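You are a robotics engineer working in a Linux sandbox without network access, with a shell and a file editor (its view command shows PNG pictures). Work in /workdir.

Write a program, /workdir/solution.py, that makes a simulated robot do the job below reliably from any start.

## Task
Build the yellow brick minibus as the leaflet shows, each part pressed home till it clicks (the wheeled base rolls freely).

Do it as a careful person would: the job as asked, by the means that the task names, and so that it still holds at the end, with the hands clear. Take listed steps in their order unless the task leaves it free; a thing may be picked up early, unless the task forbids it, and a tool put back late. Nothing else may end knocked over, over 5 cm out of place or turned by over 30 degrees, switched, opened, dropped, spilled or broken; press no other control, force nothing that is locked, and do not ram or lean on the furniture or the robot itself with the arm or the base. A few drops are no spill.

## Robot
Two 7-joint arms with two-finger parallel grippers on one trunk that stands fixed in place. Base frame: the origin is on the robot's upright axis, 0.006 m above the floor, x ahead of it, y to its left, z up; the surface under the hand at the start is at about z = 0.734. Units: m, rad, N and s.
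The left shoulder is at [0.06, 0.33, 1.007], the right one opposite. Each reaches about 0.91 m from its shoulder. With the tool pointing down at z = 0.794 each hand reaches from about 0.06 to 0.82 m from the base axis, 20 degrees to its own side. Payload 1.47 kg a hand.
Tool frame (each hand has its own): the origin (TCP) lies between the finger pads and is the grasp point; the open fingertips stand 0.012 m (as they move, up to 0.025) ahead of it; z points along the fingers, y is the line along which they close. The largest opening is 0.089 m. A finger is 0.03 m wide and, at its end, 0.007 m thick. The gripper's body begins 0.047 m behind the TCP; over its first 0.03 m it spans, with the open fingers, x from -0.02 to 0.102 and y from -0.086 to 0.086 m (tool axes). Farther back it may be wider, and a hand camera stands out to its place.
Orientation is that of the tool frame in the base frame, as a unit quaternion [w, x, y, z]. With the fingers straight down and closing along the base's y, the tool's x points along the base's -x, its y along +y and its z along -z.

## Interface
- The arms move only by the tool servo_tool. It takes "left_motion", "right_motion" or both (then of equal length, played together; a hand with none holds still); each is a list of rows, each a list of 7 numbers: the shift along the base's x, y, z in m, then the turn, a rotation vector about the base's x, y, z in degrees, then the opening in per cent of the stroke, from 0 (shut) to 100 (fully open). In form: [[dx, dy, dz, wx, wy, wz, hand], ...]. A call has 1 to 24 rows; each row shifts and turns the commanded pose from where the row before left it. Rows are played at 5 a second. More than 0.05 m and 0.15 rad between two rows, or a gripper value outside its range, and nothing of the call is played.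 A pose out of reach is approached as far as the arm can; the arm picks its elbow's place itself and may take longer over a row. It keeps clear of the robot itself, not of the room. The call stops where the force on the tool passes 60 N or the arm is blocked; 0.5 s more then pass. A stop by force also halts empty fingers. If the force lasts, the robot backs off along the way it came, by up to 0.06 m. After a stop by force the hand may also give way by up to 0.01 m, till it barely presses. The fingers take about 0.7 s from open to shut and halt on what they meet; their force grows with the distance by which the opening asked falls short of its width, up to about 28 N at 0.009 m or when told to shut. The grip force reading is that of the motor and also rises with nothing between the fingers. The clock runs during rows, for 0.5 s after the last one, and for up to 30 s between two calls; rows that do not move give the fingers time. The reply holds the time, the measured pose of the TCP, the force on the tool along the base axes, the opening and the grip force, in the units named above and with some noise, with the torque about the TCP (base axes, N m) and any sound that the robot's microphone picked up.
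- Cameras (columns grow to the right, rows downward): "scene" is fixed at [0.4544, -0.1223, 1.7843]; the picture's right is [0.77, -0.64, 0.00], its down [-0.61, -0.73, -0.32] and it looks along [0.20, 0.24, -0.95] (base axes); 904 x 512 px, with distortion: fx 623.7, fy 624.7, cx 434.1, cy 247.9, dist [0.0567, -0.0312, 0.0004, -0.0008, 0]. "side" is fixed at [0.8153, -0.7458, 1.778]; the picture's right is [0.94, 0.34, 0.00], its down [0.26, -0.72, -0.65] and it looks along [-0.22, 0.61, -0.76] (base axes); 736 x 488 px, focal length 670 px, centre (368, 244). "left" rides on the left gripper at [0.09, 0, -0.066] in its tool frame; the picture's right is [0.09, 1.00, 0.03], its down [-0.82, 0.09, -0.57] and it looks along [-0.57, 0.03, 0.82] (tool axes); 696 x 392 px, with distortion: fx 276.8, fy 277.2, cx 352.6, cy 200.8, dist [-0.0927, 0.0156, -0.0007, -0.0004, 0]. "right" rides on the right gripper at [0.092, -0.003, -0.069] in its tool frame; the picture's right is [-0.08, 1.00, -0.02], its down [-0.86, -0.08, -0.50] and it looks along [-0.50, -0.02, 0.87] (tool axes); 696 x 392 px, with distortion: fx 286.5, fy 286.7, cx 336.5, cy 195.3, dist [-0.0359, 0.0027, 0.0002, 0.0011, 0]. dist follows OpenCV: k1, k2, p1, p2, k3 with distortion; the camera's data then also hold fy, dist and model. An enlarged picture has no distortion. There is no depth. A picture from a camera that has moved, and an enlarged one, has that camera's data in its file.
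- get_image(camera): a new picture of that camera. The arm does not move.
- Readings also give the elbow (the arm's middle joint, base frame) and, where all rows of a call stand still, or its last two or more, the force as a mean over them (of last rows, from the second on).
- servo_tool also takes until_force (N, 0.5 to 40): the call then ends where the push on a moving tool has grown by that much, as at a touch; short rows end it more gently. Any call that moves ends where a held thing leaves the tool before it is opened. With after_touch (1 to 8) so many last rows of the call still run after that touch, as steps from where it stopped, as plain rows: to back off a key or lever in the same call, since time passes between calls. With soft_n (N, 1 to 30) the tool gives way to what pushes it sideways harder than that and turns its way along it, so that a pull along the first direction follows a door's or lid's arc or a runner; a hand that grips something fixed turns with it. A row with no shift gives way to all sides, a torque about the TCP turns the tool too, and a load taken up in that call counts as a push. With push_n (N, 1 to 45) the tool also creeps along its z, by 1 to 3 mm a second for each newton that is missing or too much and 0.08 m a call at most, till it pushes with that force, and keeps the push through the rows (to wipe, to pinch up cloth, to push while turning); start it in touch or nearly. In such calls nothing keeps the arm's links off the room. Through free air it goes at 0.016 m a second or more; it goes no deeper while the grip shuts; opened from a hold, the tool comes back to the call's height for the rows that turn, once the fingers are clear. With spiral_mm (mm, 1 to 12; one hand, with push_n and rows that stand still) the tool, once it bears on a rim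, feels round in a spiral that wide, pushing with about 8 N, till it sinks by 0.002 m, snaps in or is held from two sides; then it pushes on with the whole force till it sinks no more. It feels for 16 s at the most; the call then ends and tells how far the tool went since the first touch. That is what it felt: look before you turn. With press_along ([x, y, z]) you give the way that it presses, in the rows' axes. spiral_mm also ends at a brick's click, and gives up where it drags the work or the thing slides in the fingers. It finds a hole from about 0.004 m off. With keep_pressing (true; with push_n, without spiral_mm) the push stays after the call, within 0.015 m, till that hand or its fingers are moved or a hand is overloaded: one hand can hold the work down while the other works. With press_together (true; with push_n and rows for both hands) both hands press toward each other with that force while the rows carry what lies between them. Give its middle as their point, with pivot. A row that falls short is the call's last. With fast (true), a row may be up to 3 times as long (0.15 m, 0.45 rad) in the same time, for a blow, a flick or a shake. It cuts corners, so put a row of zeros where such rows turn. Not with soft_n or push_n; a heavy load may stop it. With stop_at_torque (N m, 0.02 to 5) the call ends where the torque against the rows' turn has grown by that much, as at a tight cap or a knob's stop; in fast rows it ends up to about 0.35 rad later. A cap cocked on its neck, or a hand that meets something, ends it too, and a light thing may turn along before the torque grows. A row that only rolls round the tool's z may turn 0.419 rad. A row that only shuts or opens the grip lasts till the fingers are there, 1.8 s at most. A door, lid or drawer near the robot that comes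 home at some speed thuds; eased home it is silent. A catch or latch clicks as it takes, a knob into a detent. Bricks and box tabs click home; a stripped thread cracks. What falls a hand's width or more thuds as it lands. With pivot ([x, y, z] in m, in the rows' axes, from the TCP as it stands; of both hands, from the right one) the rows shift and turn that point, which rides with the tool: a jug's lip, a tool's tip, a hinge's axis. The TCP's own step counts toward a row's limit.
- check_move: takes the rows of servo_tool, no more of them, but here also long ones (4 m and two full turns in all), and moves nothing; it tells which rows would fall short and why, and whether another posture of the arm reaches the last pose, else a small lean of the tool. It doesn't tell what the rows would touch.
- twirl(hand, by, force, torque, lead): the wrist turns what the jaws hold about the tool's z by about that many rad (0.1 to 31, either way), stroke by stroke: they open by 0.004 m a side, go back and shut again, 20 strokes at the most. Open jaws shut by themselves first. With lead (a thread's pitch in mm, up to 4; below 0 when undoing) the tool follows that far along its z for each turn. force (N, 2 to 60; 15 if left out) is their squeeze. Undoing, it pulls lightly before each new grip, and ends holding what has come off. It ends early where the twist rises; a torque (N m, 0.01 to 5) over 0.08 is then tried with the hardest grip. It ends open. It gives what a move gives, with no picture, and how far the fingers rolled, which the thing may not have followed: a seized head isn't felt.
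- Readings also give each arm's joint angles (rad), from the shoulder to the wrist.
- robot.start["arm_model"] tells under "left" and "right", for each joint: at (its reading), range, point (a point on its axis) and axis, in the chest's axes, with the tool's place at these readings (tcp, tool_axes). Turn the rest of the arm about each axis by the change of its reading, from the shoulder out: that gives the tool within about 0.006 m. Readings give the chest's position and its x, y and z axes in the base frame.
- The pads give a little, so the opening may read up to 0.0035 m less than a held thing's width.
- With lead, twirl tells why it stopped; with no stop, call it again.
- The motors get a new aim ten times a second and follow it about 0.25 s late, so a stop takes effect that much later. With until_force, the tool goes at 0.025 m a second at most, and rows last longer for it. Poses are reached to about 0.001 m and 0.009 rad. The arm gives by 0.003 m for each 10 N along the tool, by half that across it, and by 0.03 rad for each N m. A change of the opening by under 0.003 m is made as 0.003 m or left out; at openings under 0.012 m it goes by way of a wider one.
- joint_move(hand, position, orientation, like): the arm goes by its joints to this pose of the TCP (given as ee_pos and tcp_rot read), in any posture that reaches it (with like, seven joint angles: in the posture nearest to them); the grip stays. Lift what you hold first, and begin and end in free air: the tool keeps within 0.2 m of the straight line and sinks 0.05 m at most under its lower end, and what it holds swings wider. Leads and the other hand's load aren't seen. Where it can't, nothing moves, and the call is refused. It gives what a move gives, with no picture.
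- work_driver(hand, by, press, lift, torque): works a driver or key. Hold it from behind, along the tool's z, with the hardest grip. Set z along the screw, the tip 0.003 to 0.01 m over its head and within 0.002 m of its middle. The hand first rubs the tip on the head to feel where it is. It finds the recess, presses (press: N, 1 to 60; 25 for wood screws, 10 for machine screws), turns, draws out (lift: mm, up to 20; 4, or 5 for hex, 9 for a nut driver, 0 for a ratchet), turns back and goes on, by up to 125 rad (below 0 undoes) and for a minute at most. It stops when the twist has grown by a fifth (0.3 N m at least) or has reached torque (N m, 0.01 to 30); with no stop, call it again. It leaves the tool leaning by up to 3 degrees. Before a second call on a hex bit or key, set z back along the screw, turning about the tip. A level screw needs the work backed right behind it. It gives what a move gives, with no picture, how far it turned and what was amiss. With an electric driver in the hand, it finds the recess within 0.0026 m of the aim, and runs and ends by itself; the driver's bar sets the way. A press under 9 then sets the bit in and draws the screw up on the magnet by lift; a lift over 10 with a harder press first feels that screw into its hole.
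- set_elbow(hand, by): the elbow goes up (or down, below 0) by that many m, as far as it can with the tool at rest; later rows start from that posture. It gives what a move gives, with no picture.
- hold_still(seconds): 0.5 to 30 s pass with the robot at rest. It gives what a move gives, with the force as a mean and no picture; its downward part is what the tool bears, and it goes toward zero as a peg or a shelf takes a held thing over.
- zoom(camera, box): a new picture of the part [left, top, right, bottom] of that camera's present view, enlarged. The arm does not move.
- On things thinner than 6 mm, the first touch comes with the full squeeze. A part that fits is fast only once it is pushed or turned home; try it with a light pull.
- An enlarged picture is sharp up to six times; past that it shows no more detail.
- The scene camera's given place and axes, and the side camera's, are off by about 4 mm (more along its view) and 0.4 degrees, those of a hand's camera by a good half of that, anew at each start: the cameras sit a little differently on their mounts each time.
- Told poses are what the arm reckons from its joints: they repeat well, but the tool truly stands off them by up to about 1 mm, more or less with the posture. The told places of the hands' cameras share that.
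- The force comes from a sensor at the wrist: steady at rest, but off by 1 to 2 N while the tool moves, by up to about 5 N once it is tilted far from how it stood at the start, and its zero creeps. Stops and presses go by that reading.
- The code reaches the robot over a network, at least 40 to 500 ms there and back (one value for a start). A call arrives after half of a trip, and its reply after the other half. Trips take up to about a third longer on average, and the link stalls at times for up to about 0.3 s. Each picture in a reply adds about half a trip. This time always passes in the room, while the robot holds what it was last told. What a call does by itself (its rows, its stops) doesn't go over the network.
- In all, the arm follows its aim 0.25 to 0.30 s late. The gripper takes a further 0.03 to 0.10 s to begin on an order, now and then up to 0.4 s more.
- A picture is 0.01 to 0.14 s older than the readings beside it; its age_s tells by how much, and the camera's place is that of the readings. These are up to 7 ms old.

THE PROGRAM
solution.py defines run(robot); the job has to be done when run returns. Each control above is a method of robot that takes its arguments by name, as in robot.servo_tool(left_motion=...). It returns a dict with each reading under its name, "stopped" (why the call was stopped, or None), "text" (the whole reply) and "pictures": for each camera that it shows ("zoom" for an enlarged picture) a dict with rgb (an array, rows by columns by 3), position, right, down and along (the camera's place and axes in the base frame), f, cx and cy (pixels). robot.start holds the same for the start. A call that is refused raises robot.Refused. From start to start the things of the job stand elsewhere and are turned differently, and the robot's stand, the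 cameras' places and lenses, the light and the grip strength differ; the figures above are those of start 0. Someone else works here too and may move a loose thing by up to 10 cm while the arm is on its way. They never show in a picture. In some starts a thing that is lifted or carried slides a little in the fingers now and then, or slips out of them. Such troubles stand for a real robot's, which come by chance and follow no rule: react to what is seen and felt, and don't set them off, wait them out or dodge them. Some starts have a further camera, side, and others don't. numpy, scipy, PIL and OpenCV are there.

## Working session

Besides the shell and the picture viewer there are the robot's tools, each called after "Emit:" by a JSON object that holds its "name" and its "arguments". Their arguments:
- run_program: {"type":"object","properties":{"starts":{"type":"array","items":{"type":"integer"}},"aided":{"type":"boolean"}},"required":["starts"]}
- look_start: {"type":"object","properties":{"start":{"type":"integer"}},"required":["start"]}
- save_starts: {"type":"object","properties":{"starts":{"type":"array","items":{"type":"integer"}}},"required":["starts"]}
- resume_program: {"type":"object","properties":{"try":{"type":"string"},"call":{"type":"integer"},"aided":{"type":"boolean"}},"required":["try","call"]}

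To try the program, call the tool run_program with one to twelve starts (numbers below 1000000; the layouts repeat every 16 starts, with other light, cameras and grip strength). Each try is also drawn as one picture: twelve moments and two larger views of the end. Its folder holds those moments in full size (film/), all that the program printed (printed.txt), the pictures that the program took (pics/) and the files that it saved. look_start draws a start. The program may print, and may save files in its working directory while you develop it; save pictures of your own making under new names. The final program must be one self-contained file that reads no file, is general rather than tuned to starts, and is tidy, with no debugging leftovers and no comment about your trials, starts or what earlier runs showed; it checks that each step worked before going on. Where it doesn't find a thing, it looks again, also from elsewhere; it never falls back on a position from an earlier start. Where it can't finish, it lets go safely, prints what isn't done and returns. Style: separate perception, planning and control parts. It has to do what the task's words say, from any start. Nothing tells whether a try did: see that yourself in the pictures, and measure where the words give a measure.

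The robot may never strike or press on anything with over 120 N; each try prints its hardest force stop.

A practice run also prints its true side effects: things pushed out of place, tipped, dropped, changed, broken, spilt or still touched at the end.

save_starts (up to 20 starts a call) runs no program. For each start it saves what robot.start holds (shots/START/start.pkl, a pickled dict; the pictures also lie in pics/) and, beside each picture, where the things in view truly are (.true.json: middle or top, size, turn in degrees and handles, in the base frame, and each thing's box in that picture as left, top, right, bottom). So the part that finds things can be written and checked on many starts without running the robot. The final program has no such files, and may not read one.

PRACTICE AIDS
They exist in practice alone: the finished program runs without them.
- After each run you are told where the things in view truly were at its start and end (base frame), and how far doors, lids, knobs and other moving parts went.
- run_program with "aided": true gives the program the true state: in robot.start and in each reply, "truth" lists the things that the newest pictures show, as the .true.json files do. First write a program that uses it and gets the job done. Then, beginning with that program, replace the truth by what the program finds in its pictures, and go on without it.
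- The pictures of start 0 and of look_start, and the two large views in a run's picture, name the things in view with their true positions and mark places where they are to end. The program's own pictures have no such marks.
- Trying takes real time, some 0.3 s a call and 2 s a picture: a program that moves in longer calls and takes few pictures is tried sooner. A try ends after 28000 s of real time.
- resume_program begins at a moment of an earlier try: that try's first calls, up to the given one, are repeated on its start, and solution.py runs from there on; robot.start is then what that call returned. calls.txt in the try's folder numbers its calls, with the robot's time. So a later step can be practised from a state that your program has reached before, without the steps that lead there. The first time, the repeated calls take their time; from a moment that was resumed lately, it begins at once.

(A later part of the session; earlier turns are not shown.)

Emit:
{"name": "run_program", "arguments": {"starts": [79,80,81,82,83,84,85,86,87,88]}}

```text
start 79: the program ran to its end; ended at 607 s after 397 calls; force stops 0; side effects: none; picture: runs/031_start79/film.png
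truly, at the start (base frame, m): dark grey wheeled base middle [0.735, 0.144, 0.767], turned 123.0 degrees; yellow two-by-four brick middle [0.772, 0.008, 0.764], turned -22.0 degrees; yellow two-by-four brick middle [0.666, 0.525, 0.764], turned 156.0 degrees; white two-by-four brick middle [0.749, 0.433, 0.764], turned -78.0 degrees; yellow two-by-four sloped brick middle [0.728, -0.093, 0.764], turned -22.0 degrees; blue one-by-four window frame middle [0.638, 0.332, 0.774], turned 62.0 degrees; blue one-by-two window frame middle [0.72, 0.369, 0.774], turned 111.0 degrees; blue one-by-two window frame middle [0.645, -0.183, 0.774], turned 138.0 degrees; blue one-by-four window frame middle [0.665, 0.438, 0.774], turned -152.0 degrees; yellow two-by-four brick middle [0.803, 0.432, 0.764], turned 101.0 degrees; white two-by-four brick middle [0.652, -0.044, 0.764], turned -116.0 degrees; yellow two-by-four brick middle [0.612, 0.48, 0.764], turned -171.0 degrees; orange round brick middle [0.651, -0.13, 0.764], turned 24.0 degrees; left brick tray middle [0.709, 0.44, 0.757], turned -83.0 degrees; toy wheel middle [0.729, 0.081, 0.763], turned to -0.0 degrees (shut 0.0, open 360.0); toy wheel middle [0.675, 0.163, 0.763], turned to -0.0 degrees (shut 0.0, open 360.0)
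truly, at the end (base frame, m): dark grey wheeled base middle [0.477, 0.0, 0.767], turned 91.0 degrees; yellow two-by-four brick middle [0.478, -0.016, 0.85], turned -179.0 degrees; yellow two-by-four brick middle [0.493, 0.032, 0.792], turned 91.0 degrees; white two-by-four brick middle [0.477, 0.016, 0.85], turned -179.0 degrees; yellow two-by-four sloped brick middle [0.478, -0.048, 0.792], turned -89.0 degrees; blue one-by-four window frame middle [0.478, -0.024, 0.821], turned 1.0 degrees; blue one-by-two window frame middle [0.501, 0.016, 0.821], turned 91.0 degrees; blue one-by-two window frame middle [0.453, 0.016, 0.821], turned 91.0 degrees; blue one-by-four window frame middle [0.477, 0.056, 0.821], turned 1.0 degrees; yellow two-by-four brick middle [0.477, 0.048, 0.85], turned -179.0 degrees; white two-by-four brick middle [0.478, -0.016, 0.793], turned 1.0 degrees; yellow two-by-four brick middle [0.461, 0.032, 0.792], turned 91.0 degrees; orange round brick middle [0.478, -0.016, 0.869], turned 1.0 degrees; crayons middle [0.585, -0.671, 0.758], turned 0.0 degrees
truly, parts that move: toy wheel turns from 0 (shut) to 360 (open) degrees: -0 at the start, -0 to -0 on the way, -0 at the end; toy wheel turns from 0 (shut) to 360 (open) degrees: -0 at the start, -0 to -0 on the way, -0 at the end; toy wheel turns from 0 (shut) to 360 (open) degrees: -0 at the start, -0 to -0 on the way, -0 at the end; toy wheel turns from 0 (shut) to 360 (open) degrees: -0 at the start, -0 to -0 on the way, -0 at the end; toy wheel turns from 0 (shut) to 360 (open) degrees: 0.3 at the start, 0.3 to 0.3 on the way, 0.3 at the end; toy wheel turns from 0 (shut) to 360 (open) degrees: -1 at the start, -1 to -1 on the way, -1 at the end; toy wheel turns from 0 (shut) to 360 (open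) degrees: -0.1 at the start, -0.1 to -0.1 on the way, -0.1 at the end; toy wheel turns from 0 (shut) to 360 (open) degrees: 0.2 at the start, 0.2 to 0.2 on the way, 0.2 at the end

start 80: the program ran to its end; ended at 727 s after 418 calls; force stops 0; side effects: none; picture: runs/031_start80/film.png
truly, at the start (base frame, m): dark grey wheeled base middle [0.63, 0.183, 0.752], turned -72.0 degrees; yellow two-by-four brick middle [0.804, -0.136, 0.75], turned -51.0 degrees; yellow two-by-four brick middle [0.557, 0.521, 0.75], turned -7.0 degrees; white two-by-four brick middle [0.665, 0.002, 0.75], turned 59.0 degrees; yellow two-by-four sloped brick middle [0.703, 0.508, 0.75], turned 50.0 degrees; blue one-by-four window frame middle [0.719, -0.115, 0.759], turned -135.0 degrees; blue one-by-two window frame middle [0.599, 0.005, 0.759], turned -158.0 degrees; blue one-by-two window frame middle [0.532, 0.389, 0.759], turned 0.0 degrees; blue one-by-four window frame middle [0.667, -0.113, 0.759], turned 86.0 degrees; yellow two-by-four brick middle [0.582, -0.094, 0.75], turned 96.0 degrees; white two-by-four brick middle [0.738, -0.209, 0.75], turned 171.0 degrees; yellow two-by-four brick middle [0.608, 0.367, 0.75], turned 176.0 degrees; orange round brick middle [0.542, 0.454, 0.75], turned 59.0 degrees; toy wheel middle [0.577, 0.218, 0.748], turned to 0.0 degrees (shut 0.0, open 360.0); toy wheel middle [0.653, 0.242, 0.748], turned to 0.0 degrees (shut 0.0, open 360.0); right brick tray middle [0.65, 0.46, 0.742], turned -95.0 degrees
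truly, at the end (base frame, m): dark grey wheeled base middle [0.409, 0.018, 0.752], turned -90.0 degrees; yellow two-by-four brick middle [0.409, 0.034, 0.835], turned -179.0 degrees; yellow two-by-four brick middle [0.409, -0.03, 0.835], turned -180.0 degrees; white two-by-four brick middle [0.409, 0.002, 0.835], turned 1.0 degrees; yellow two-by-four sloped brick middle [0.409, 0.066, 0.778], turned 91.0 degrees; blue one-by-four window frame middle [0.409, 0.042, 0.806], turned 1.0 degrees; blue one-by-two window frame middle [0.433, 0.003, 0.806], turned -89.0 degrees; blue one-by-two window frame middle [0.385, 0.002, 0.807], turned -89.0 degrees; blue one-by-four window frame middle [0.409, -0.038, 0.807], turned 0.0 degrees; yellow two-by-four brick middle [0.393, -0.014, 0.778], turned 90.0 degrees; white two-by-four brick middle [0.409, 0.034, 0.778], turned -179.0 degrees; yellow two-by-four brick middle [0.425, -0.013, 0.778], turned 90.0 degrees; orange round brick middle [0.409, 0.034, 0.855], turned 1.0 degrees; crayons middle [0.552, -0.644, 0.743], turned 2.0 degrees; right brick tray middle [0.65, 0.46, 0.742], turned -95.0 degrees
truly, parts that move: toy wheel turns from 0 (shut) to 360 (open) degrees: 0 at the start, 0 to 0 on the way, 0 at the end; toy wheel turns from 0 (shut) to 360 (open) degrees: 0 at the start, 0 to 0 on the way, 0 at the end; toy wheel turns from 0 (shut) to 360 (open) degrees: 0 at the start, 0 to 14.6 on the way, 14.6 at the end; toy wheel turns from 0 (shut) to 360 (open) degrees: 0 at the start, 0 to 0 on the way, 0 at the end; toy wheel turns from 0 (shut) to 360 (open) degrees: 0 at the start, 0 to 0 on the way, 0 at the end; toy wheel turns from 0 (shut) to 360 (open) degrees: 5.1 at the start, 5.1 to 5.1 on the way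, 5.1 at the end; toy wheel turns from 0 (shut) to 360 (open) degrees: 3.1 at the start, 3.1 to 3.1 on the way, 3.1 at the end; toy wheel turns from 0 (shut) to 360 (open) degrees: 4.1 at the start, 4.1 to 4.1 on the way, 4.1 at the end

start 81: the program ran to its end; ended at 705 s after 432 calls; force stops 0; side effects: none; picture: runs/031_start81/film.png
truly, at the start (base frame, m): dark grey wheeled base middle [0.72, 0.135, 0.758], turned 110.0 degrees; yellow two-by-four brick middle [0.63, -0.264, 0.755], turned -64.0 degrees; yellow two-by-four brick middle [0.695, -0.17, 0.755], turned 105.0 degrees; white two-by-four brick middle [0.579, 0.521, 0.755], turned 116.0 degrees; yellow two-by-four sloped brick middle [0.621, -0.055, 0.755], turned 177.0 degrees; blue one-by-four window frame middle [0.678, 0.514, 0.765], turned -78.0 degrees; blue one-by-two window frame middle [0.601, 0.304, 0.765], turned 42.0 degrees; blue one-by-two window frame middle [0.593, -0.219, 0.765], turned 14.0 degrees; blue one-by-four window frame middle [0.638, 0.415, 0.765], turned 75.0 degrees; yellow two-by-four brick middle [0.563, 0.39, 0.755], turned 100.0 degrees; white two-by-four brick middle [0.623, 0.536, 0.755], turned 117.0 degrees; yellow two-by-four brick middle [0.711, 0.307, 0.755], turned 14.0 degrees; orange round brick middle [0.605, -0.165, 0.755], turned -96.0 degrees; toy wheel middle [0.698, 0.075, 0.754], turned to 0.0 degrees (shut 0.0, open 360.0); left brick tray middle [0.668, 0.43, 0.747], turned -90.0 degrees; right brick tray middle [0.715, -0.157, 0.747], turned -92.0 degrees
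truly, at the end (base frame, m): dark grey wheeled base middle [0.445, 0.002, 0.758], turned 89.0 degrees; yellow two-by-four brick middle [0.429, 0.035, 0.783], turned 89.0 degrees; yellow two-by-four brick middle [0.461, 0.034, 0.783], turned 89.0 degrees; white two-by-four brick middle [0.445, -0.014, 0.783], turned -1.0 degrees; yellow two-by-four sloped brick middle [0.444, -0.045, 0.783], turned -91.0 degrees; blue one-by-four window frame middle [0.445, -0.021, 0.812], turned 179.0 degrees; blue one-by-two window frame middle [0.421, 0.019, 0.812], turned 89.0 degrees; blue one-by-two window frame middle [0.469, 0.018, 0.812], turned 89.0 degrees; blue one-by-four window frame middle [0.446, 0.058, 0.812], turned 179.0 degrees; yellow two-by-four brick middle [0.446, 0.05, 0.841], turned 179.0 degrees; white two-by-four brick middle [0.445, 0.018, 0.841], turned -1.0 degrees; yellow two-by-four brick middle [0.445, -0.013, 0.841], turned 179.0 degrees; orange round brick middle [0.445, -0.013, 0.86], turned -91.0 degrees; left brick tray middle [0.668, 0.43, 0.747], turned -90.0 degrees
truly, parts that move: toy wheel turns from 0 (shut) to 360 (open) degrees: 0 at the start, -6.4 to 0 on the way, -6.4 at the end; toy wheel turns from 0 (shut) to 360 (open) degrees: 0 at the start, 0 to 0 on the way, 0 at the end; toy wheel turns from 0 (shut) to 360 (open) degrees: 0 at the start, 0 to 0 on the way, 0 at the end; toy wheel turns from 0 (shut) to 360 (open) degrees: 0 at the start, 0 to 0 on the way, 0 at the end; toy wheel turns from 0 (shut) to 360 (open) degrees: 0 at the start, 0 to 0 on the way, 0 at the end; toy wheel turns from 0 (shut) to 360 (open) degrees: -3.1 at the start, -3.1 to -3.1 on the way, -3.1 at the end; toy wheel turns from 0 (shut) to 360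 (open) degrees: -2.5 at the start, -2.5 to -2.5 on the way, -2.5 at the end; toy wheel turns from 0 (shut) to 360 (open) degrees: -5.1 at the start, -5.1 to -5.1 on the way, -5.1 at the end

start 82: the program ran to its end; ended at 700 s after 437 calls; force stops 0; side effects: none; picture: runs/031_start82/film.png
truly, at the start (base frame, m): dark grey wheeled base middle [0.69, 0.113, 0.764], turned 74.0 degrees; yellow two-by-four brick middle [0.525, 0.446, 0.762], turned 143.0 degrees; yellow two-by-four brick middle [0.646, 0.258, 0.762], turned -173.0 degrees; white two-by-four brick middle [0.696, -0.218, 0.762], turned -59.0 degrees; yellow two-by-four sloped brick middle [0.782, -0.143, 0.762], turned -12.0 degrees; blue one-by-four window frame middle [0.647, 0.378, 0.771], turned 125.0 degrees; blue one-by-two window frame middle [0.687, 0.313, 0.771], turned -155.0 degrees; blue one-by-two window frame middle [0.635, -0.286, 0.771], turned 36.0 degrees; blue one-by-four window frame middle [0.592, 0.482, 0.771], turned 91.0 degrees; yellow two-by-four brick middle [0.524, 0.36, 0.762], turned 64.0 degrees; white two-by-four brick middle [0.611, 0.553, 0.758], turned 6.0 degrees; yellow two-by-four brick middle [0.688, -0.311, 0.762], turned 18.0 degrees; orange round brick middle [0.609, -0.217, 0.762], turned -90.0 degrees; left brick tray middle [0.628, 0.386, 0.754], turned -81.0 degrees; toy wheel middle [0.665, 0.172, 0.76], turned to 0.0 degrees (shut 0.0, open 360.0); toy wheel middle [0.637, 0.078, 0.76], turned to 0.0 degrees (shut 0.0, open 360.0)
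truly, at the end (base frame, m): dark grey wheeled base middle [0.448, 0.063, 0.764], turned 92.0 degrees; yellow two-by-four brick middle [0.463, 0.096, 0.79], turned 92.0 degrees; yellow two-by-four brick middle [0.448, 0.047, 0.847], turned 2.0 degrees; white two-by-four brick middle [0.448, 0.047, 0.79], turned 2.0 degrees; yellow two-by-four sloped brick middle [0.449, 0.015, 0.79], turned -88.0 degrees; blue one-by-four window frame middle [0.446, 0.119, 0.818], turned -178.0 degrees; blue one-by-two window frame middle [0.424, 0.078, 0.819], turned -88.0 degrees; blue one-by-two window frame middle [0.472, 0.08, 0.818], turned 92.0 degrees; blue one-by-four window frame middle [0.449, 0.039, 0.818], turned 2.0 degrees; yellow two-by-four brick middle [0.447, 0.111, 0.847], turned -178.0 degrees; white two-by-four brick middle [0.448, 0.079, 0.847], turned -178.0 degrees; yellow two-by-four brick middle [0.431, 0.095, 0.79], turned 92.0 degrees; orange round brick middle [0.448, 0.047, 0.866], turned -88.0 degrees; left brick tray middle [0.621, 0.385, 0.754], turned -82.0 degrees; toy wheel middle [0.406, 0.111, 0.76], turned to 36.2 degrees (shut 0.0, open 360.0)
truly, parts that move: toy wheel turns from 0 (shut) to 360 (open) degrees: 0 at the start, 0 to 1.2 on the way, 1.2 at the end; toy wheel turns from 0 (shut) to 360 (open) degrees: 0 at the start, 0 to 0 on the way, 0 at the end; toy wheel turns from 0 (shut) to 360 (open) degrees: 0 at the start, -3.1 to 44.2 on the way, 36.2 at the end; toy wheel turns from 0 (shut) to 360 (open) degrees: 0 at the start, 0 to 1.1 on the way, 1.1 at the end; toy wheel turns from 0 (shut) to 360 (open) degrees: 0 at the start, 0 to 0 on the way, 0 at the end; toy wheel turns from 0 (shut) to 360 (open) degrees: -0.4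 at the start, -0.4 to -0.4 on the way, -0.4 at the end; toy wheel turns from 0 (shut) to 360 (open) degrees: 1.3 at the start, 1.3 to 1.3 on the way, 1.3 at the end; toy wheel turns from 0 (shut) to 360 (open) degrees: 1.6 at the start, 1.6 to 1.6 on the way, 1.6 at the end

start 83: the program ran to its end; ended at 667 s after 398 calls; force stops 0; side effects: none; picture: runs/031_start83/film.png
truly, at the start (base frame, m): dark grey wheeled base middle [0.666, 0.071, 0.766], turned -42.0 degrees; yellow two-by-four brick middle [0.627, 0.356, 0.764], turned -86.0 degrees; yellow two-by-four brick middle [0.627, -0.139, 0.764], turned -92.0 degrees; white two-by-four brick middle [0.726, -0.178, 0.764], turned 172.0 degrees; yellow two-by-four sloped brick middle [0.691, 0.423, 0.764], turned -33.0 degrees; blue one-by-four window frame middle [0.759, 0.419, 0.773], turned 81.0 degrees; blue one-by-two window frame middle [0.674, 0.242, 0.773], turned -15.0 degrees; blue one-by-two window frame middle [0.575, -0.285, 0.773], turned 174.0 degrees; blue one-by-four window frame middle [0.709, 0.312, 0.773], turned -3.0 degrees; yellow two-by-four brick middle [0.814, 0.354, 0.764], turned 152.0 degrees; white two-by-four brick middle [0.731, 0.255, 0.764], turned 115.0 degrees; yellow two-by-four brick middle [0.627, -0.332, 0.764], turned -50.0 degrees; orange round brick middle [0.594, -0.219, 0.764], turned 148.0 degrees; toy wheel middle [0.603, 0.075, 0.762], turned to -0.0 degrees (shut 0.0, open 360.0); toy wheel middle [0.675, 0.009, 0.762], turned to -0.0 degrees (shut 0.0, open 360.0); right brick tray middle [0.703, -0.241, 0.756], turned -105.0 degrees
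truly, at the end (base frame, m): dark grey wheeled base middle [0.485, 0.006, 0.766], turned -93.0 degrees; yellow two-by-four brick middle [0.488, 0.054, 0.849], turned -3.0 degrees; yellow two-by-four brick middle [0.471, 0.039, 0.792], turned -93.0 degrees; white two-by-four brick middle [0.484, -0.01, 0.792], turned 177.0 degrees; yellow two-by-four sloped brick middle [0.483, -0.042, 0.792], turned -93.0 degrees; blue one-by-four window frame middle [0.484, -0.018, 0.82], turned -3.0 degrees; blue one-by-two window frame middle [0.462, 0.023, 0.82], turned -93.0 degrees; blue one-by-two window frame middle [0.51, 0.021, 0.82], turned 87.0 degrees; blue one-by-four window frame middle [0.488, 0.062, 0.82], turned -3.0 degrees; yellow two-by-four brick middle [0.484, -0.01, 0.849], turned -3.0 degrees; white two-by-four brick middle [0.486, 0.022, 0.849], turned -3.0 degrees; yellow two-by-four brick middle [0.503, 0.037, 0.792], turned -93.0 degrees; orange round brick middle [0.484, -0.01, 0.868], turned 177.0 degrees
truly, parts that move: toy wheel turns from 0 (shut) to 360 (open) degrees: -0 at the start, -0 to -0 on the way, -0 at the end; toy wheel turns from 0 (shut) to 360 (open) degrees: -0 at the start, -0 to -0 on the way, -0 at the end; toy wheel turns from 0 (shut) to 360 (open) degrees: -0 at the start, -0 to -0 on the way, -0 at the end; toy wheel turns from 0 (shut) to 360 (open) degrees: -0 at the start, -0 to -0 on the way, -0 at the end; toy wheel turns from 0 (shut) to 360 (open) degrees: 2.8 at the start, 2.8 to 2.8 on the way, 2.8 at the end; toy wheel turns from 0 (shut) to 360 (open) degrees: -1.9 at the start, -1.9 to -1.9 on the way, -1.9 at the end; toy wheel turns from 0 (shut) to 360 (open) degrees: 3.4 at the start, 3.4 to 3.4 on the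 way, 3.4 at the end; toy wheel turns from 0 (shut) to 360 (open) degrees: 2.2 at the start, 2.2 to 2.2 on the way, 2.2 at the end

start 84: the program ran to its end; ended at 634 s after 412 calls; force stops 0; side effects: none; picture: runs/031_start84/film.png
truly, at the start (base frame, m): dark grey wheeled base middle [0.631, 0.089, 0.761], turned -11.0 degrees; yellow two-by-four brick middle [0.633, 0.468, 0.758], turned -63.0 degrees; yellow two-by-four brick middle [0.732, -0.26, 0.758], turned 156.0 degrees; white two-by-four brick middle [0.7, -0.084, 0.758], turned 124.0 degrees; yellow two-by-four sloped brick middle [0.664, 0.285, 0.758], turned -144.0 degrees; blue one-by-four window frame middle [0.719, 0.454, 0.768], turned -73.0 degrees; blue one-by-two window frame middle [0.703, 0.337, 0.768], turned -97.0 degrees; blue one-by-two window frame middle [0.643, -0.211, 0.768], turned 132.0 degrees; blue one-by-four window frame middle [0.631, 0.38, 0.768], turned 93.0 degrees; yellow two-by-four brick middle [0.567, 0.355, 0.758], turned 110.0 degrees; white two-by-four brick middle [0.561, 0.443, 0.758], turned 115.0 degrees; yellow two-by-four brick middle [0.778, -0.137, 0.758], turned 135.0 degrees; orange round brick middle [0.665, -0.152, 0.758], turned -132.0 degrees; toy wheel middle [0.576, 0.059, 0.757], turned to 0.0 degrees (shut 0.0, open 360.0); toy wheel middle [0.672, 0.041, 0.757], turned to 0.0 degrees (shut 0.0, open 360.0); toy wheel middle [0.591, 0.138, 0.757], turned to 0.0 degrees (shut 0.0, open 360.0)
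truly, at the end (base frame, m): dark grey wheeled base middle [0.486, -0.003, 0.761], turned -90.0 degrees; yellow two-by-four brick middle [0.486, 0.046, 0.844], turned 0.0 degrees; yellow two-by-four brick middle [0.47, 0.029, 0.786], turned -90.0 degrees; white two-by-four brick middle [0.486, 0.013, 0.844], turned 180.0 degrees; yellow two-by-four sloped brick middle [0.486, -0.051, 0.786], turned -90.0 degrees; blue one-by-four window frame middle [0.486, -0.026, 0.815], turned 180.0 degrees; blue one-by-two window frame middle [0.462, 0.014, 0.815], turned -90.0 degrees; blue one-by-two window frame middle [0.51, 0.013, 0.815], turned 90.0 degrees; blue one-by-four window frame middle [0.486, 0.053, 0.815], turned 180.0 degrees; yellow two-by-four brick middle [0.502, 0.029, 0.786], turned 90.0 degrees; white two-by-four brick middle [0.486, -0.019, 0.786], turned 0.0 degrees; yellow two-by-four brick middle [0.486, -0.018, 0.844], turned 180.0 degrees; orange round brick middle [0.486, -0.018, 0.863], turned -90.0 degrees
truly, parts that move: toy wheel turns from 0 (shut) to 360 (open) degrees: 0 at the start, 0 to 0 on the way, 0 at the end; toy wheel turns from 0 (shut) to 360 (open) degrees: 0 at the start, 0 to 0 on the way, 0 at the end; toy wheel turns from 0 (shut) to 360 (open) degrees: 0 at the start, 0 to 0 on the way, 0 at the end; toy wheel turns from 0 (shut) to 360 (open) degrees: 0 at the start, 0 to 0.8 on the way, 0.8 at the end; toy wheel turns from 0 (shut) to 360 (open) degrees: 0.2 at the start, 0.2 to 0.2 on the way, 0.2 at the end; toy wheel turns from 0 (shut) to 360 (open) degrees: -0.2 at the start, -0.2 to -0.2 on the way, -0.2 at the end; toy wheel turns from 0 (shut) to 360 (open) degrees: -0.3 at the start, -0.3 to -0.3 on the way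, -0.3 at the end; toy wheel turns from 0 (shut) to 360 (open) degrees: 0.2 at the start, 0.2 to 0.2 on the way, 0.2 at the end

start 85: the program ran to its end; ended at 1065 s after 711 calls; force stops 0; side effects: none; picture: runs/031_start85/film.png
truly, at the start (base frame, m): dark grey wheeled base middle [0.536, 0.135, 0.768], turned 14.0 degrees; yellow two-by-four brick middle [0.711, 0.486, 0.765], turned -151.0 degrees; yellow two-by-four brick middle [0.645, -0.188, 0.765], turned -134.0 degrees; white two-by-four brick middle [0.688, -0.036, 0.765], turned 120.0 degrees; yellow two-by-four sloped brick middle [0.569, 0.53, 0.765], turned -82.0 degrees; blue one-by-four window frame middle [0.628, 0.435, 0.775], turned -157.0 degrees; blue one-by-two window frame middle [0.587, 0.293, 0.775], turned -116.0 degrees; blue one-by-two window frame middle [0.55, -0.248, 0.775], turned -160.0 degrees; blue one-by-four window frame middle [0.567, 0.393, 0.775], turned 79.0 degrees; yellow two-by-four brick middle [0.588, -0.293, 0.765], turned 10.0 degrees; white two-by-four brick middle [0.666, 0.386, 0.765], turned -129.0 degrees; yellow two-by-four brick middle [0.534, 0.335, 0.765], turned 111.0 degrees; orange round brick middle [0.535, -0.147, 0.765], turned 62.0 degrees; toy wheel middle [0.479, 0.162, 0.764], turned to 0.0 degrees (shut 0.0, open 360.0); toy wheel middle [0.498, 0.084, 0.764], turned to 0.0 degrees (shut 0.0, open 360.0); toy wheel middle [0.574, 0.185, 0.764], turned to 0.0 degrees (shut 0.0, open 360.0)
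truly, at the end (base frame, m): dark grey wheeled base middle [0.416, 0.187, 0.768], turned -91.0 degrees; yellow two-by-four brick middle [0.417, 0.235, 0.851], turned 179.0 degrees; yellow two-by-four brick middle [0.401, 0.219, 0.793], turned -91.0 degrees; white two-by-four brick middle [0.417, 0.203, 0.851], turned 180.0 degrees; yellow two-by-four sloped brick middle [0.416, 0.139, 0.793], turned -91.0 degrees; blue one-by-four window frame middle [0.416, 0.163, 0.822], turned 179.0 degrees; blue one-by-two window frame middle [0.393, 0.203, 0.822], turned -91.0 degrees; blue one-by-two window frame middle [0.441, 0.202, 0.822], turned -91.0 degrees; blue one-by-four window frame middle [0.417, 0.243, 0.822], turned 179.0 degrees; yellow two-by-four brick middle [0.416, 0.171, 0.851], turned 179.0 degrees; white two-by-four brick middle [0.416, 0.171, 0.793], turned 180.0 degrees; yellow two-by-four brick middle [0.433, 0.218, 0.793], turned 89.0 degrees; orange round brick middle [0.416, 0.171, 0.87], turned 89.0 degrees; toy wheel middle [0.377, 0.236, 0.764], turned to -424.4 degrees (shut 0.0, open 360.0); toy wheel middle [0.457, 0.235, 0.764], turned to -399.8 degrees (shut 0.0, open 360.0); crayons middle [0.444, -0.706, 0.759], turned -3.0 degrees
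truly, parts that move: toy wheel turns from 0 (shut) to 360 (open) degrees: 0 at the start, 0 to 0 on the way, 0 at the end; toy wheel turns from 0 (shut) to 360 (open) degrees: 0 at the start, 0 to 0 on the way, 0 at the end; toy wheel turns from 0 (shut) to 360 (open) degrees: 0 at the start, 0 to 0 on the way, 0 at the end; toy wheel turns from 0 (shut) to 360 (open) degrees: 0 at the start, -126.7 to 20.4 on the way, -126.7 at the end; toy wheel turns from 0 (shut) to 360 (open) degrees: 0 at the start, 0 to 0 on the way, 0 at the end; toy wheel turns from 0 (shut) to 360 (open) degrees: 1.1 at the start, 1.1 to 1.1 on the way, 1.1 at the end; toy wheel turns from 0 (shut) to 360 (open) degrees: 1.4 at the start, 1.4 to 1.4 on the way, 1.4 at the end; toy wheel turns from 0 (shut) to 360 (open) degrees: 0.9 at the start, 0.9 to 0.9 on the way, 0.9 at the end

start 86: the program ran to its end; ended at 596 s after 388 calls; force stops 0; side effects: none; picture: runs/031_start86/film.png
truly, at the start (base frame, m): dark grey wheeled base middle [0.506, -0.044, 0.763], turned -12.0 degrees; yellow two-by-four brick middle [0.534, 0.325, 0.761], turned 49.0 degrees; yellow two-by-four brick middle [0.62, 0.37, 0.761], turned 27.0 degrees; white two-by-four brick middle [0.501, -0.217, 0.761], turned 81.0 degrees; yellow two-by-four sloped brick middle [0.635, -0.393, 0.761], turned -101.0 degrees; blue one-by-four window frame middle [0.591, -0.196, 0.77], turned -24.0 degrees; blue one-by-two window frame middle [0.557, -0.425, 0.77], turned 52.0 degrees; blue one-by-two window frame middle [0.498, 0.238, 0.77], turned 34.0 degrees; blue one-by-four window frame middle [0.574, -0.24, 0.77], turned -41.0 degrees; yellow two-by-four brick middle [0.502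, -0.292, 0.761], turned -177.0 degrees; white two-by-four brick middle [0.617, 0.285, 0.761], turned 168.0 degrees; yellow two-by-four brick middle [0.624, -0.309, 0.761], turned 76.0 degrees; orange round brick middle [0.68, 0.337, 0.761], turned 101.0 degrees; toy wheel middle [0.466, 0.006, 0.759], turned to 0.0 degrees (shut 0.0, open 360.0); toy wheel middle [0.449, -0.073, 0.759], turned to 0.0 degrees (shut 0.0, open 360.0); toy wheel middle [0.562, -0.015, 0.759], turned to 0.0 degrees (shut 0.0, open 360.0)
truly, at the end (base frame, m): dark grey wheeled base middle [0.445, -0.019, 0.763], turned -89.0 degrees; yellow two-by-four brick middle [0.462, -0.05, 0.789], turned 91.0 degrees; yellow two-by-four brick middle [0.43, -0.051, 0.789], turned -89.0 degrees; white two-by-four brick middle [0.446, -0.035, 0.847], turned -179.0 degrees; yellow two-by-four sloped brick middle [0.445, 0.029, 0.789], turned 91.0 degrees; blue one-by-four window frame middle [0.445, 0.005, 0.818], turned 1.0 degrees; blue one-by-two window frame middle [0.47, -0.034, 0.818], turned 91.0 degrees; blue one-by-two window frame middle [0.422, -0.035, 0.818], turned 91.0 degrees; blue one-by-four window frame middle [0.446, -0.075, 0.818], turned -179.0 degrees; yellow two-by-four brick middle [0.445, -0.003, 0.846], turned -179.0 degrees; white two-by-four brick middle [0.445, -0.003, 0.789], turned 1.0 degrees; yellow two-by-four brick middle [0.446, -0.067, 0.846], turned 1.0 degrees; orange round brick middle [0.445, -0.003, 0.866], turned 91.0 degrees; left brick tray middle [0.593, -0.315, 0.753], turned -87.0 degrees; right brick tray middle [0.613, 0.263, 0.753], turned -91.0 degrees
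truly, parts that move: toy wheel turns from 0 (shut) to 360 (open) degrees: 0 at the start, 0 to 0 on the way, 0 at the end; toy wheel turns from 0 (shut) to 360 (open) degrees: 0 at the start, 0 to 0 on the way, 0 at the end; toy wheel turns from 0 (shut) to 360 (open) degrees: 0 at the start, 0 to 0 on the way, 0 at the end; toy wheel turns from 0 (shut) to 360 (open) degrees: 0 at the start, -1.2 to 0 on the way, -1.2 at the end; toy wheel turns from 0 (shut) to 360 (open) degrees: 2.1 at the start, 2.1 to 2.1 on the way, 2.1 at the end; toy wheel turns from 0 (shut) to 360 (open) degrees: -0.4 at the start, -0.4 to -0.4 on the way, -0.4 at the end; toy wheel turns from 0 (shut) to 360 (open) degrees: -2 at the start, -2 to -2 on the way, -2 at the end; toy wheel turns from 0 (shut) to 360 (open) degrees: 2.3 at the start, 2.3 to 2.3 on the way, 2.3 at the end

start 87: the program ran to its end; ended at 684 s after 462 calls; force stops 0; side effects: none; picture: runs/031_start87/film.png
truly, at the start (base frame, m): dark grey wheeled base middle [0.631, 0.064, 0.761], turned 79.0 degrees; yellow two-by-four brick middle [0.532, 0.453, 0.759], turned -111.0 degrees; yellow two-by-four brick middle [0.633, 0.272, 0.759], turned -26.0 degrees; white two-by-four brick middle [0.661, -0.145, 0.759], turned -71.0 degrees; yellow two-by-four sloped brick middle [0.519, -0.175, 0.759], turned -65.0 degrees; blue one-by-four window frame middle [0.667, 0.47, 0.769], turned 136.0 degrees; blue one-by-two window frame middle [0.592, 0.447, 0.769], turned 127.0 degrees; blue one-by-two window frame middle [0.53, -0.31, 0.769], turned 29.0 degrees; blue one-by-four window frame middle [0.59, 0.375, 0.769], turned 94.0 degrees; yellow two-by-four brick middle [0.653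, 0.339, 0.759], turned 104.0 degrees; white two-by-four brick middle [0.522, 0.349, 0.759], turned 73.0 degrees; yellow two-by-four brick middle [0.637, -0.299, 0.759], turned 11.0 degrees; orange round brick middle [0.508, -0.276, 0.759], turned 98.0 degrees; left brick tray middle [0.634, 0.353, 0.751], turned -95.0 degrees; toy wheel middle [0.601, 0.12, 0.757], turned to 0.0 degrees (shut 0.0, open 360.0); toy wheel middle [0.68, 0.105, 0.757], turned to 0.0 degrees (shut 0.0, open 360.0)
truly, at the end (base frame, m): 
truly, parts that move: toy wheel turns from 0 (shut) to 360 (open) degrees: 0 at the start, 0 to 0 on the way, 0 at the end; toy wheel turns from 0 (shut) to 360 (open) degrees: 0 at the start, 0 to 0.4 on the way, 0.4 at the end; toy wheel turns from 0 (shut) to 360 (open) degrees: 0 at the start, 0 to 5.7 on the way, 5.7 at the end; toy wheel turns from 0 (shut) to 360 (open) degrees: 0 at the start, -0.1 to 0 on the way, -0.1 at the end; toy wheel turns from 0 (shut) to 360 (open) degrees: 0 at the start, 0 to 0.4 on the way, 0.4 at the end; toy wheel turns from 0 (shut) to 360 (open) degrees: 0.4 at the start, 0.4 to 0.4 on the way, 0.4 at the end; toy wheel turns from 0 (shut) to 360 (open) degrees: -0 at the start, -0 to -0 on the way, -0 at the end; toy wheel turns from 0 (shut) to 360 (open) degrees: 0.4 at the start, 0.4 to 0.4 on the way, 0.4 at the end

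start 88: the program ran to its end; ended at 598 s after 361 calls; force stops 0; side effects: none; picture: runs/031_start88/film.png
truly, at the start (base frame, m): dark grey wheeled base middle [0.685, 0.053, 0.754], turned 109.0 degrees; yellow two-by-four brick middle [0.741, -0.152, 0.752], turned -18.0 degrees; yellow two-by-four brick middle [0.715, -0.296, 0.752], turned 74.0 degrees; white two-by-four brick middle [0.618, -0.191, 0.752], turned 171.0 degrees; yellow two-by-four sloped brick middle [0.791, 0.291, 0.752], turned 22.0 degrees; blue one-by-four window frame middle [0.674, 0.459, 0.761], turned -85.0 degrees; blue one-by-two window frame middle [0.595, 0.296, 0.761], turned -120.0 degrees; blue one-by-two window frame middle [0.622, -0.327, 0.761], turned -24.0 degrees; blue one-by-four window frame middle [0.686, 0.251, 0.761], turned -126.0 degrees; yellow two-by-four brick middle [0.768, 0.448, 0.752], turned 150.0 degrees; white two-by-four brick middle [0.693, 0.351, 0.752], turned 132.0 degrees; yellow two-by-four brick middle [0.638, 0.414, 0.752], turned -69.0 degrees; orange round brick middle [0.611, -0.277, 0.752], turned -177.0 degrees; toy wheel middle [0.664, -0.007, 0.75], turned to -0.0 degrees (shut 0.0, open 360.0); toy wheel middle [0.631, 0.086, 0.75], turned to -0.0 degrees (shut 0.0, open 360.0); left brick tray middle [0.681, 0.346, 0.744], turned -85.0 degrees
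truly, at the end (base frame, m): dark grey wheeled base middle [0.464, -0.002, 0.754], turned 90.0 degrees; yellow two-by-four brick middle [0.48, 0.03, 0.78], turned -90.0 degrees; yellow two-by-four brick middle [0.448, 0.03, 0.78], turned 90.0 degrees; white two-by-four brick middle [0.464, 0.014, 0.837], turned 180.0 degrees; yellow two-by-four sloped brick middle [0.464, -0.05, 0.78], turned -90.0 degrees; blue one-by-four window frame middle [0.464, -0.026, 0.808], turned -180.0 degrees; blue one-by-two window frame middle [0.44, 0.014, 0.808], turned -90.0 degrees; blue one-by-two window frame middle [0.488, 0.014, 0.808], turned -90.0 degrees; blue one-by-four window frame middle [0.464, 0.054, 0.808], turned 0.0 degrees; yellow two-by-four brick middle [0.464, -0.018, 0.837], turned 180.0 degrees; white two-by-four brick middle [0.464, -0.018, 0.78], turned 0.0 degrees; yellow two-by-four brick middle [0.464, 0.046, 0.837], turned 0.0 degrees; orange round brick middle [0.464, -0.018, 0.856], turned 180.0 degrees
truly, parts that move: toy wheel turns from 0 (shut) to 360 (open) degrees: -0 at the start, -0 to -0 on the way, -0 at the end; toy wheel turns from 0 (shut) to 360 (open) degrees: -0 at the start, -0 to -0 on the way, -0 at the end; toy wheel turns from 0 (shut) to 360 (open) degrees: -0 at the start, -8 to 10.1 on the way, 6.4 at the end; toy wheel turns from 0 (shut) to 360 (open) degrees: -0 at the start, -0 to -0 on the way, -0 at the end; toy wheel turns from 0 (shut) to 360 (open) degrees: -0 at the start, -0 to -0 on the way, -0 at the end; toy wheel turns from 0 (shut) to 360 (open) degrees: -1.1 at the start, -1.1 to -1.1 on the way, -1.1 at the end; toy wheel turns from 0 (shut) to 360 (open) degrees: 0.6 at the start, 0.6 to 0.6 on the way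, 0.6 at the end; toy wheel turns from 0 (shut) to 360 (open) degrees: -0.3 at the start, -0.3 to -0.3 on the way, -0.3 at the end
```

```bash
cd /workdir; for d in runs/031_*; do echo == $d; grep -E "SETBACK|DROP|Giving|Not done|is built|pop|Traceback|real|limit|SWING|thud" $d/printed.txt | cut -c1-130; done
```

```text
== runs/031_start79
The minibus is built.
real 884 cpu 83
== runs/031_start80
The minibus is built.
real 1042 cpu 108
== runs/031_start81
122   221 SETBACK the fingers did not get hold of the white brick
The minibus is built.
real 1060 cpu 104
== runs/031_start82
283   458 SETBACK the fingers did not get hold of the yellow brick
The minibus is built.
real 981 cpu 99
== runs/031_start83
229   379    ! ['heard: pop, click'] None
283   464    ! ['heard: pop'] None
The minibus is built.
real 960 cpu 72
== runs/031_start84
341   544 SETBACK the fingers did not get hold of the yellow brick
The minibus is built.
real 947 cpu 91
== runs/031_start85
353   532    ! ['heard: pop, click'] None
429   637    ! ['heard: pop'] None
430   640 SETBACK the fingers missed the yellow slope
496   742   SWING left [415.9  58.7 960. ] h-0.4 t0.2 [0.23, -0.002, 0.419, 2.246, 0.0, 0.883, 0.644]
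499   747 SETBACK the fingers missed the yellow slope
567   846    ! ['heard: pop'] None
568   849 SETBACK the fingers missed the yellow slope
633   958   SWING left [415.9 140.7 960.1] h-0.5 t0.2 [0.113, -0.152, 0.37, 2.398, 0.072, 0.88, 0.426]
The minibus is built.
real 1482 cpu 133
== runs/031_start86
297   466 SETBACK the fingers did not get hold of the white brick
The minibus is built.
real 871 cpu 78
== runs/031_start87
162   242 SETBACK the yellow slope is not on its studs
239   369    ! ['heard: pop'] None
420   624    ! ['heard: pop'] None
The minibus is built.
real 1065 cpu 119
== runs/031_start88
The minibus is built.
real 875 cpu 71
```

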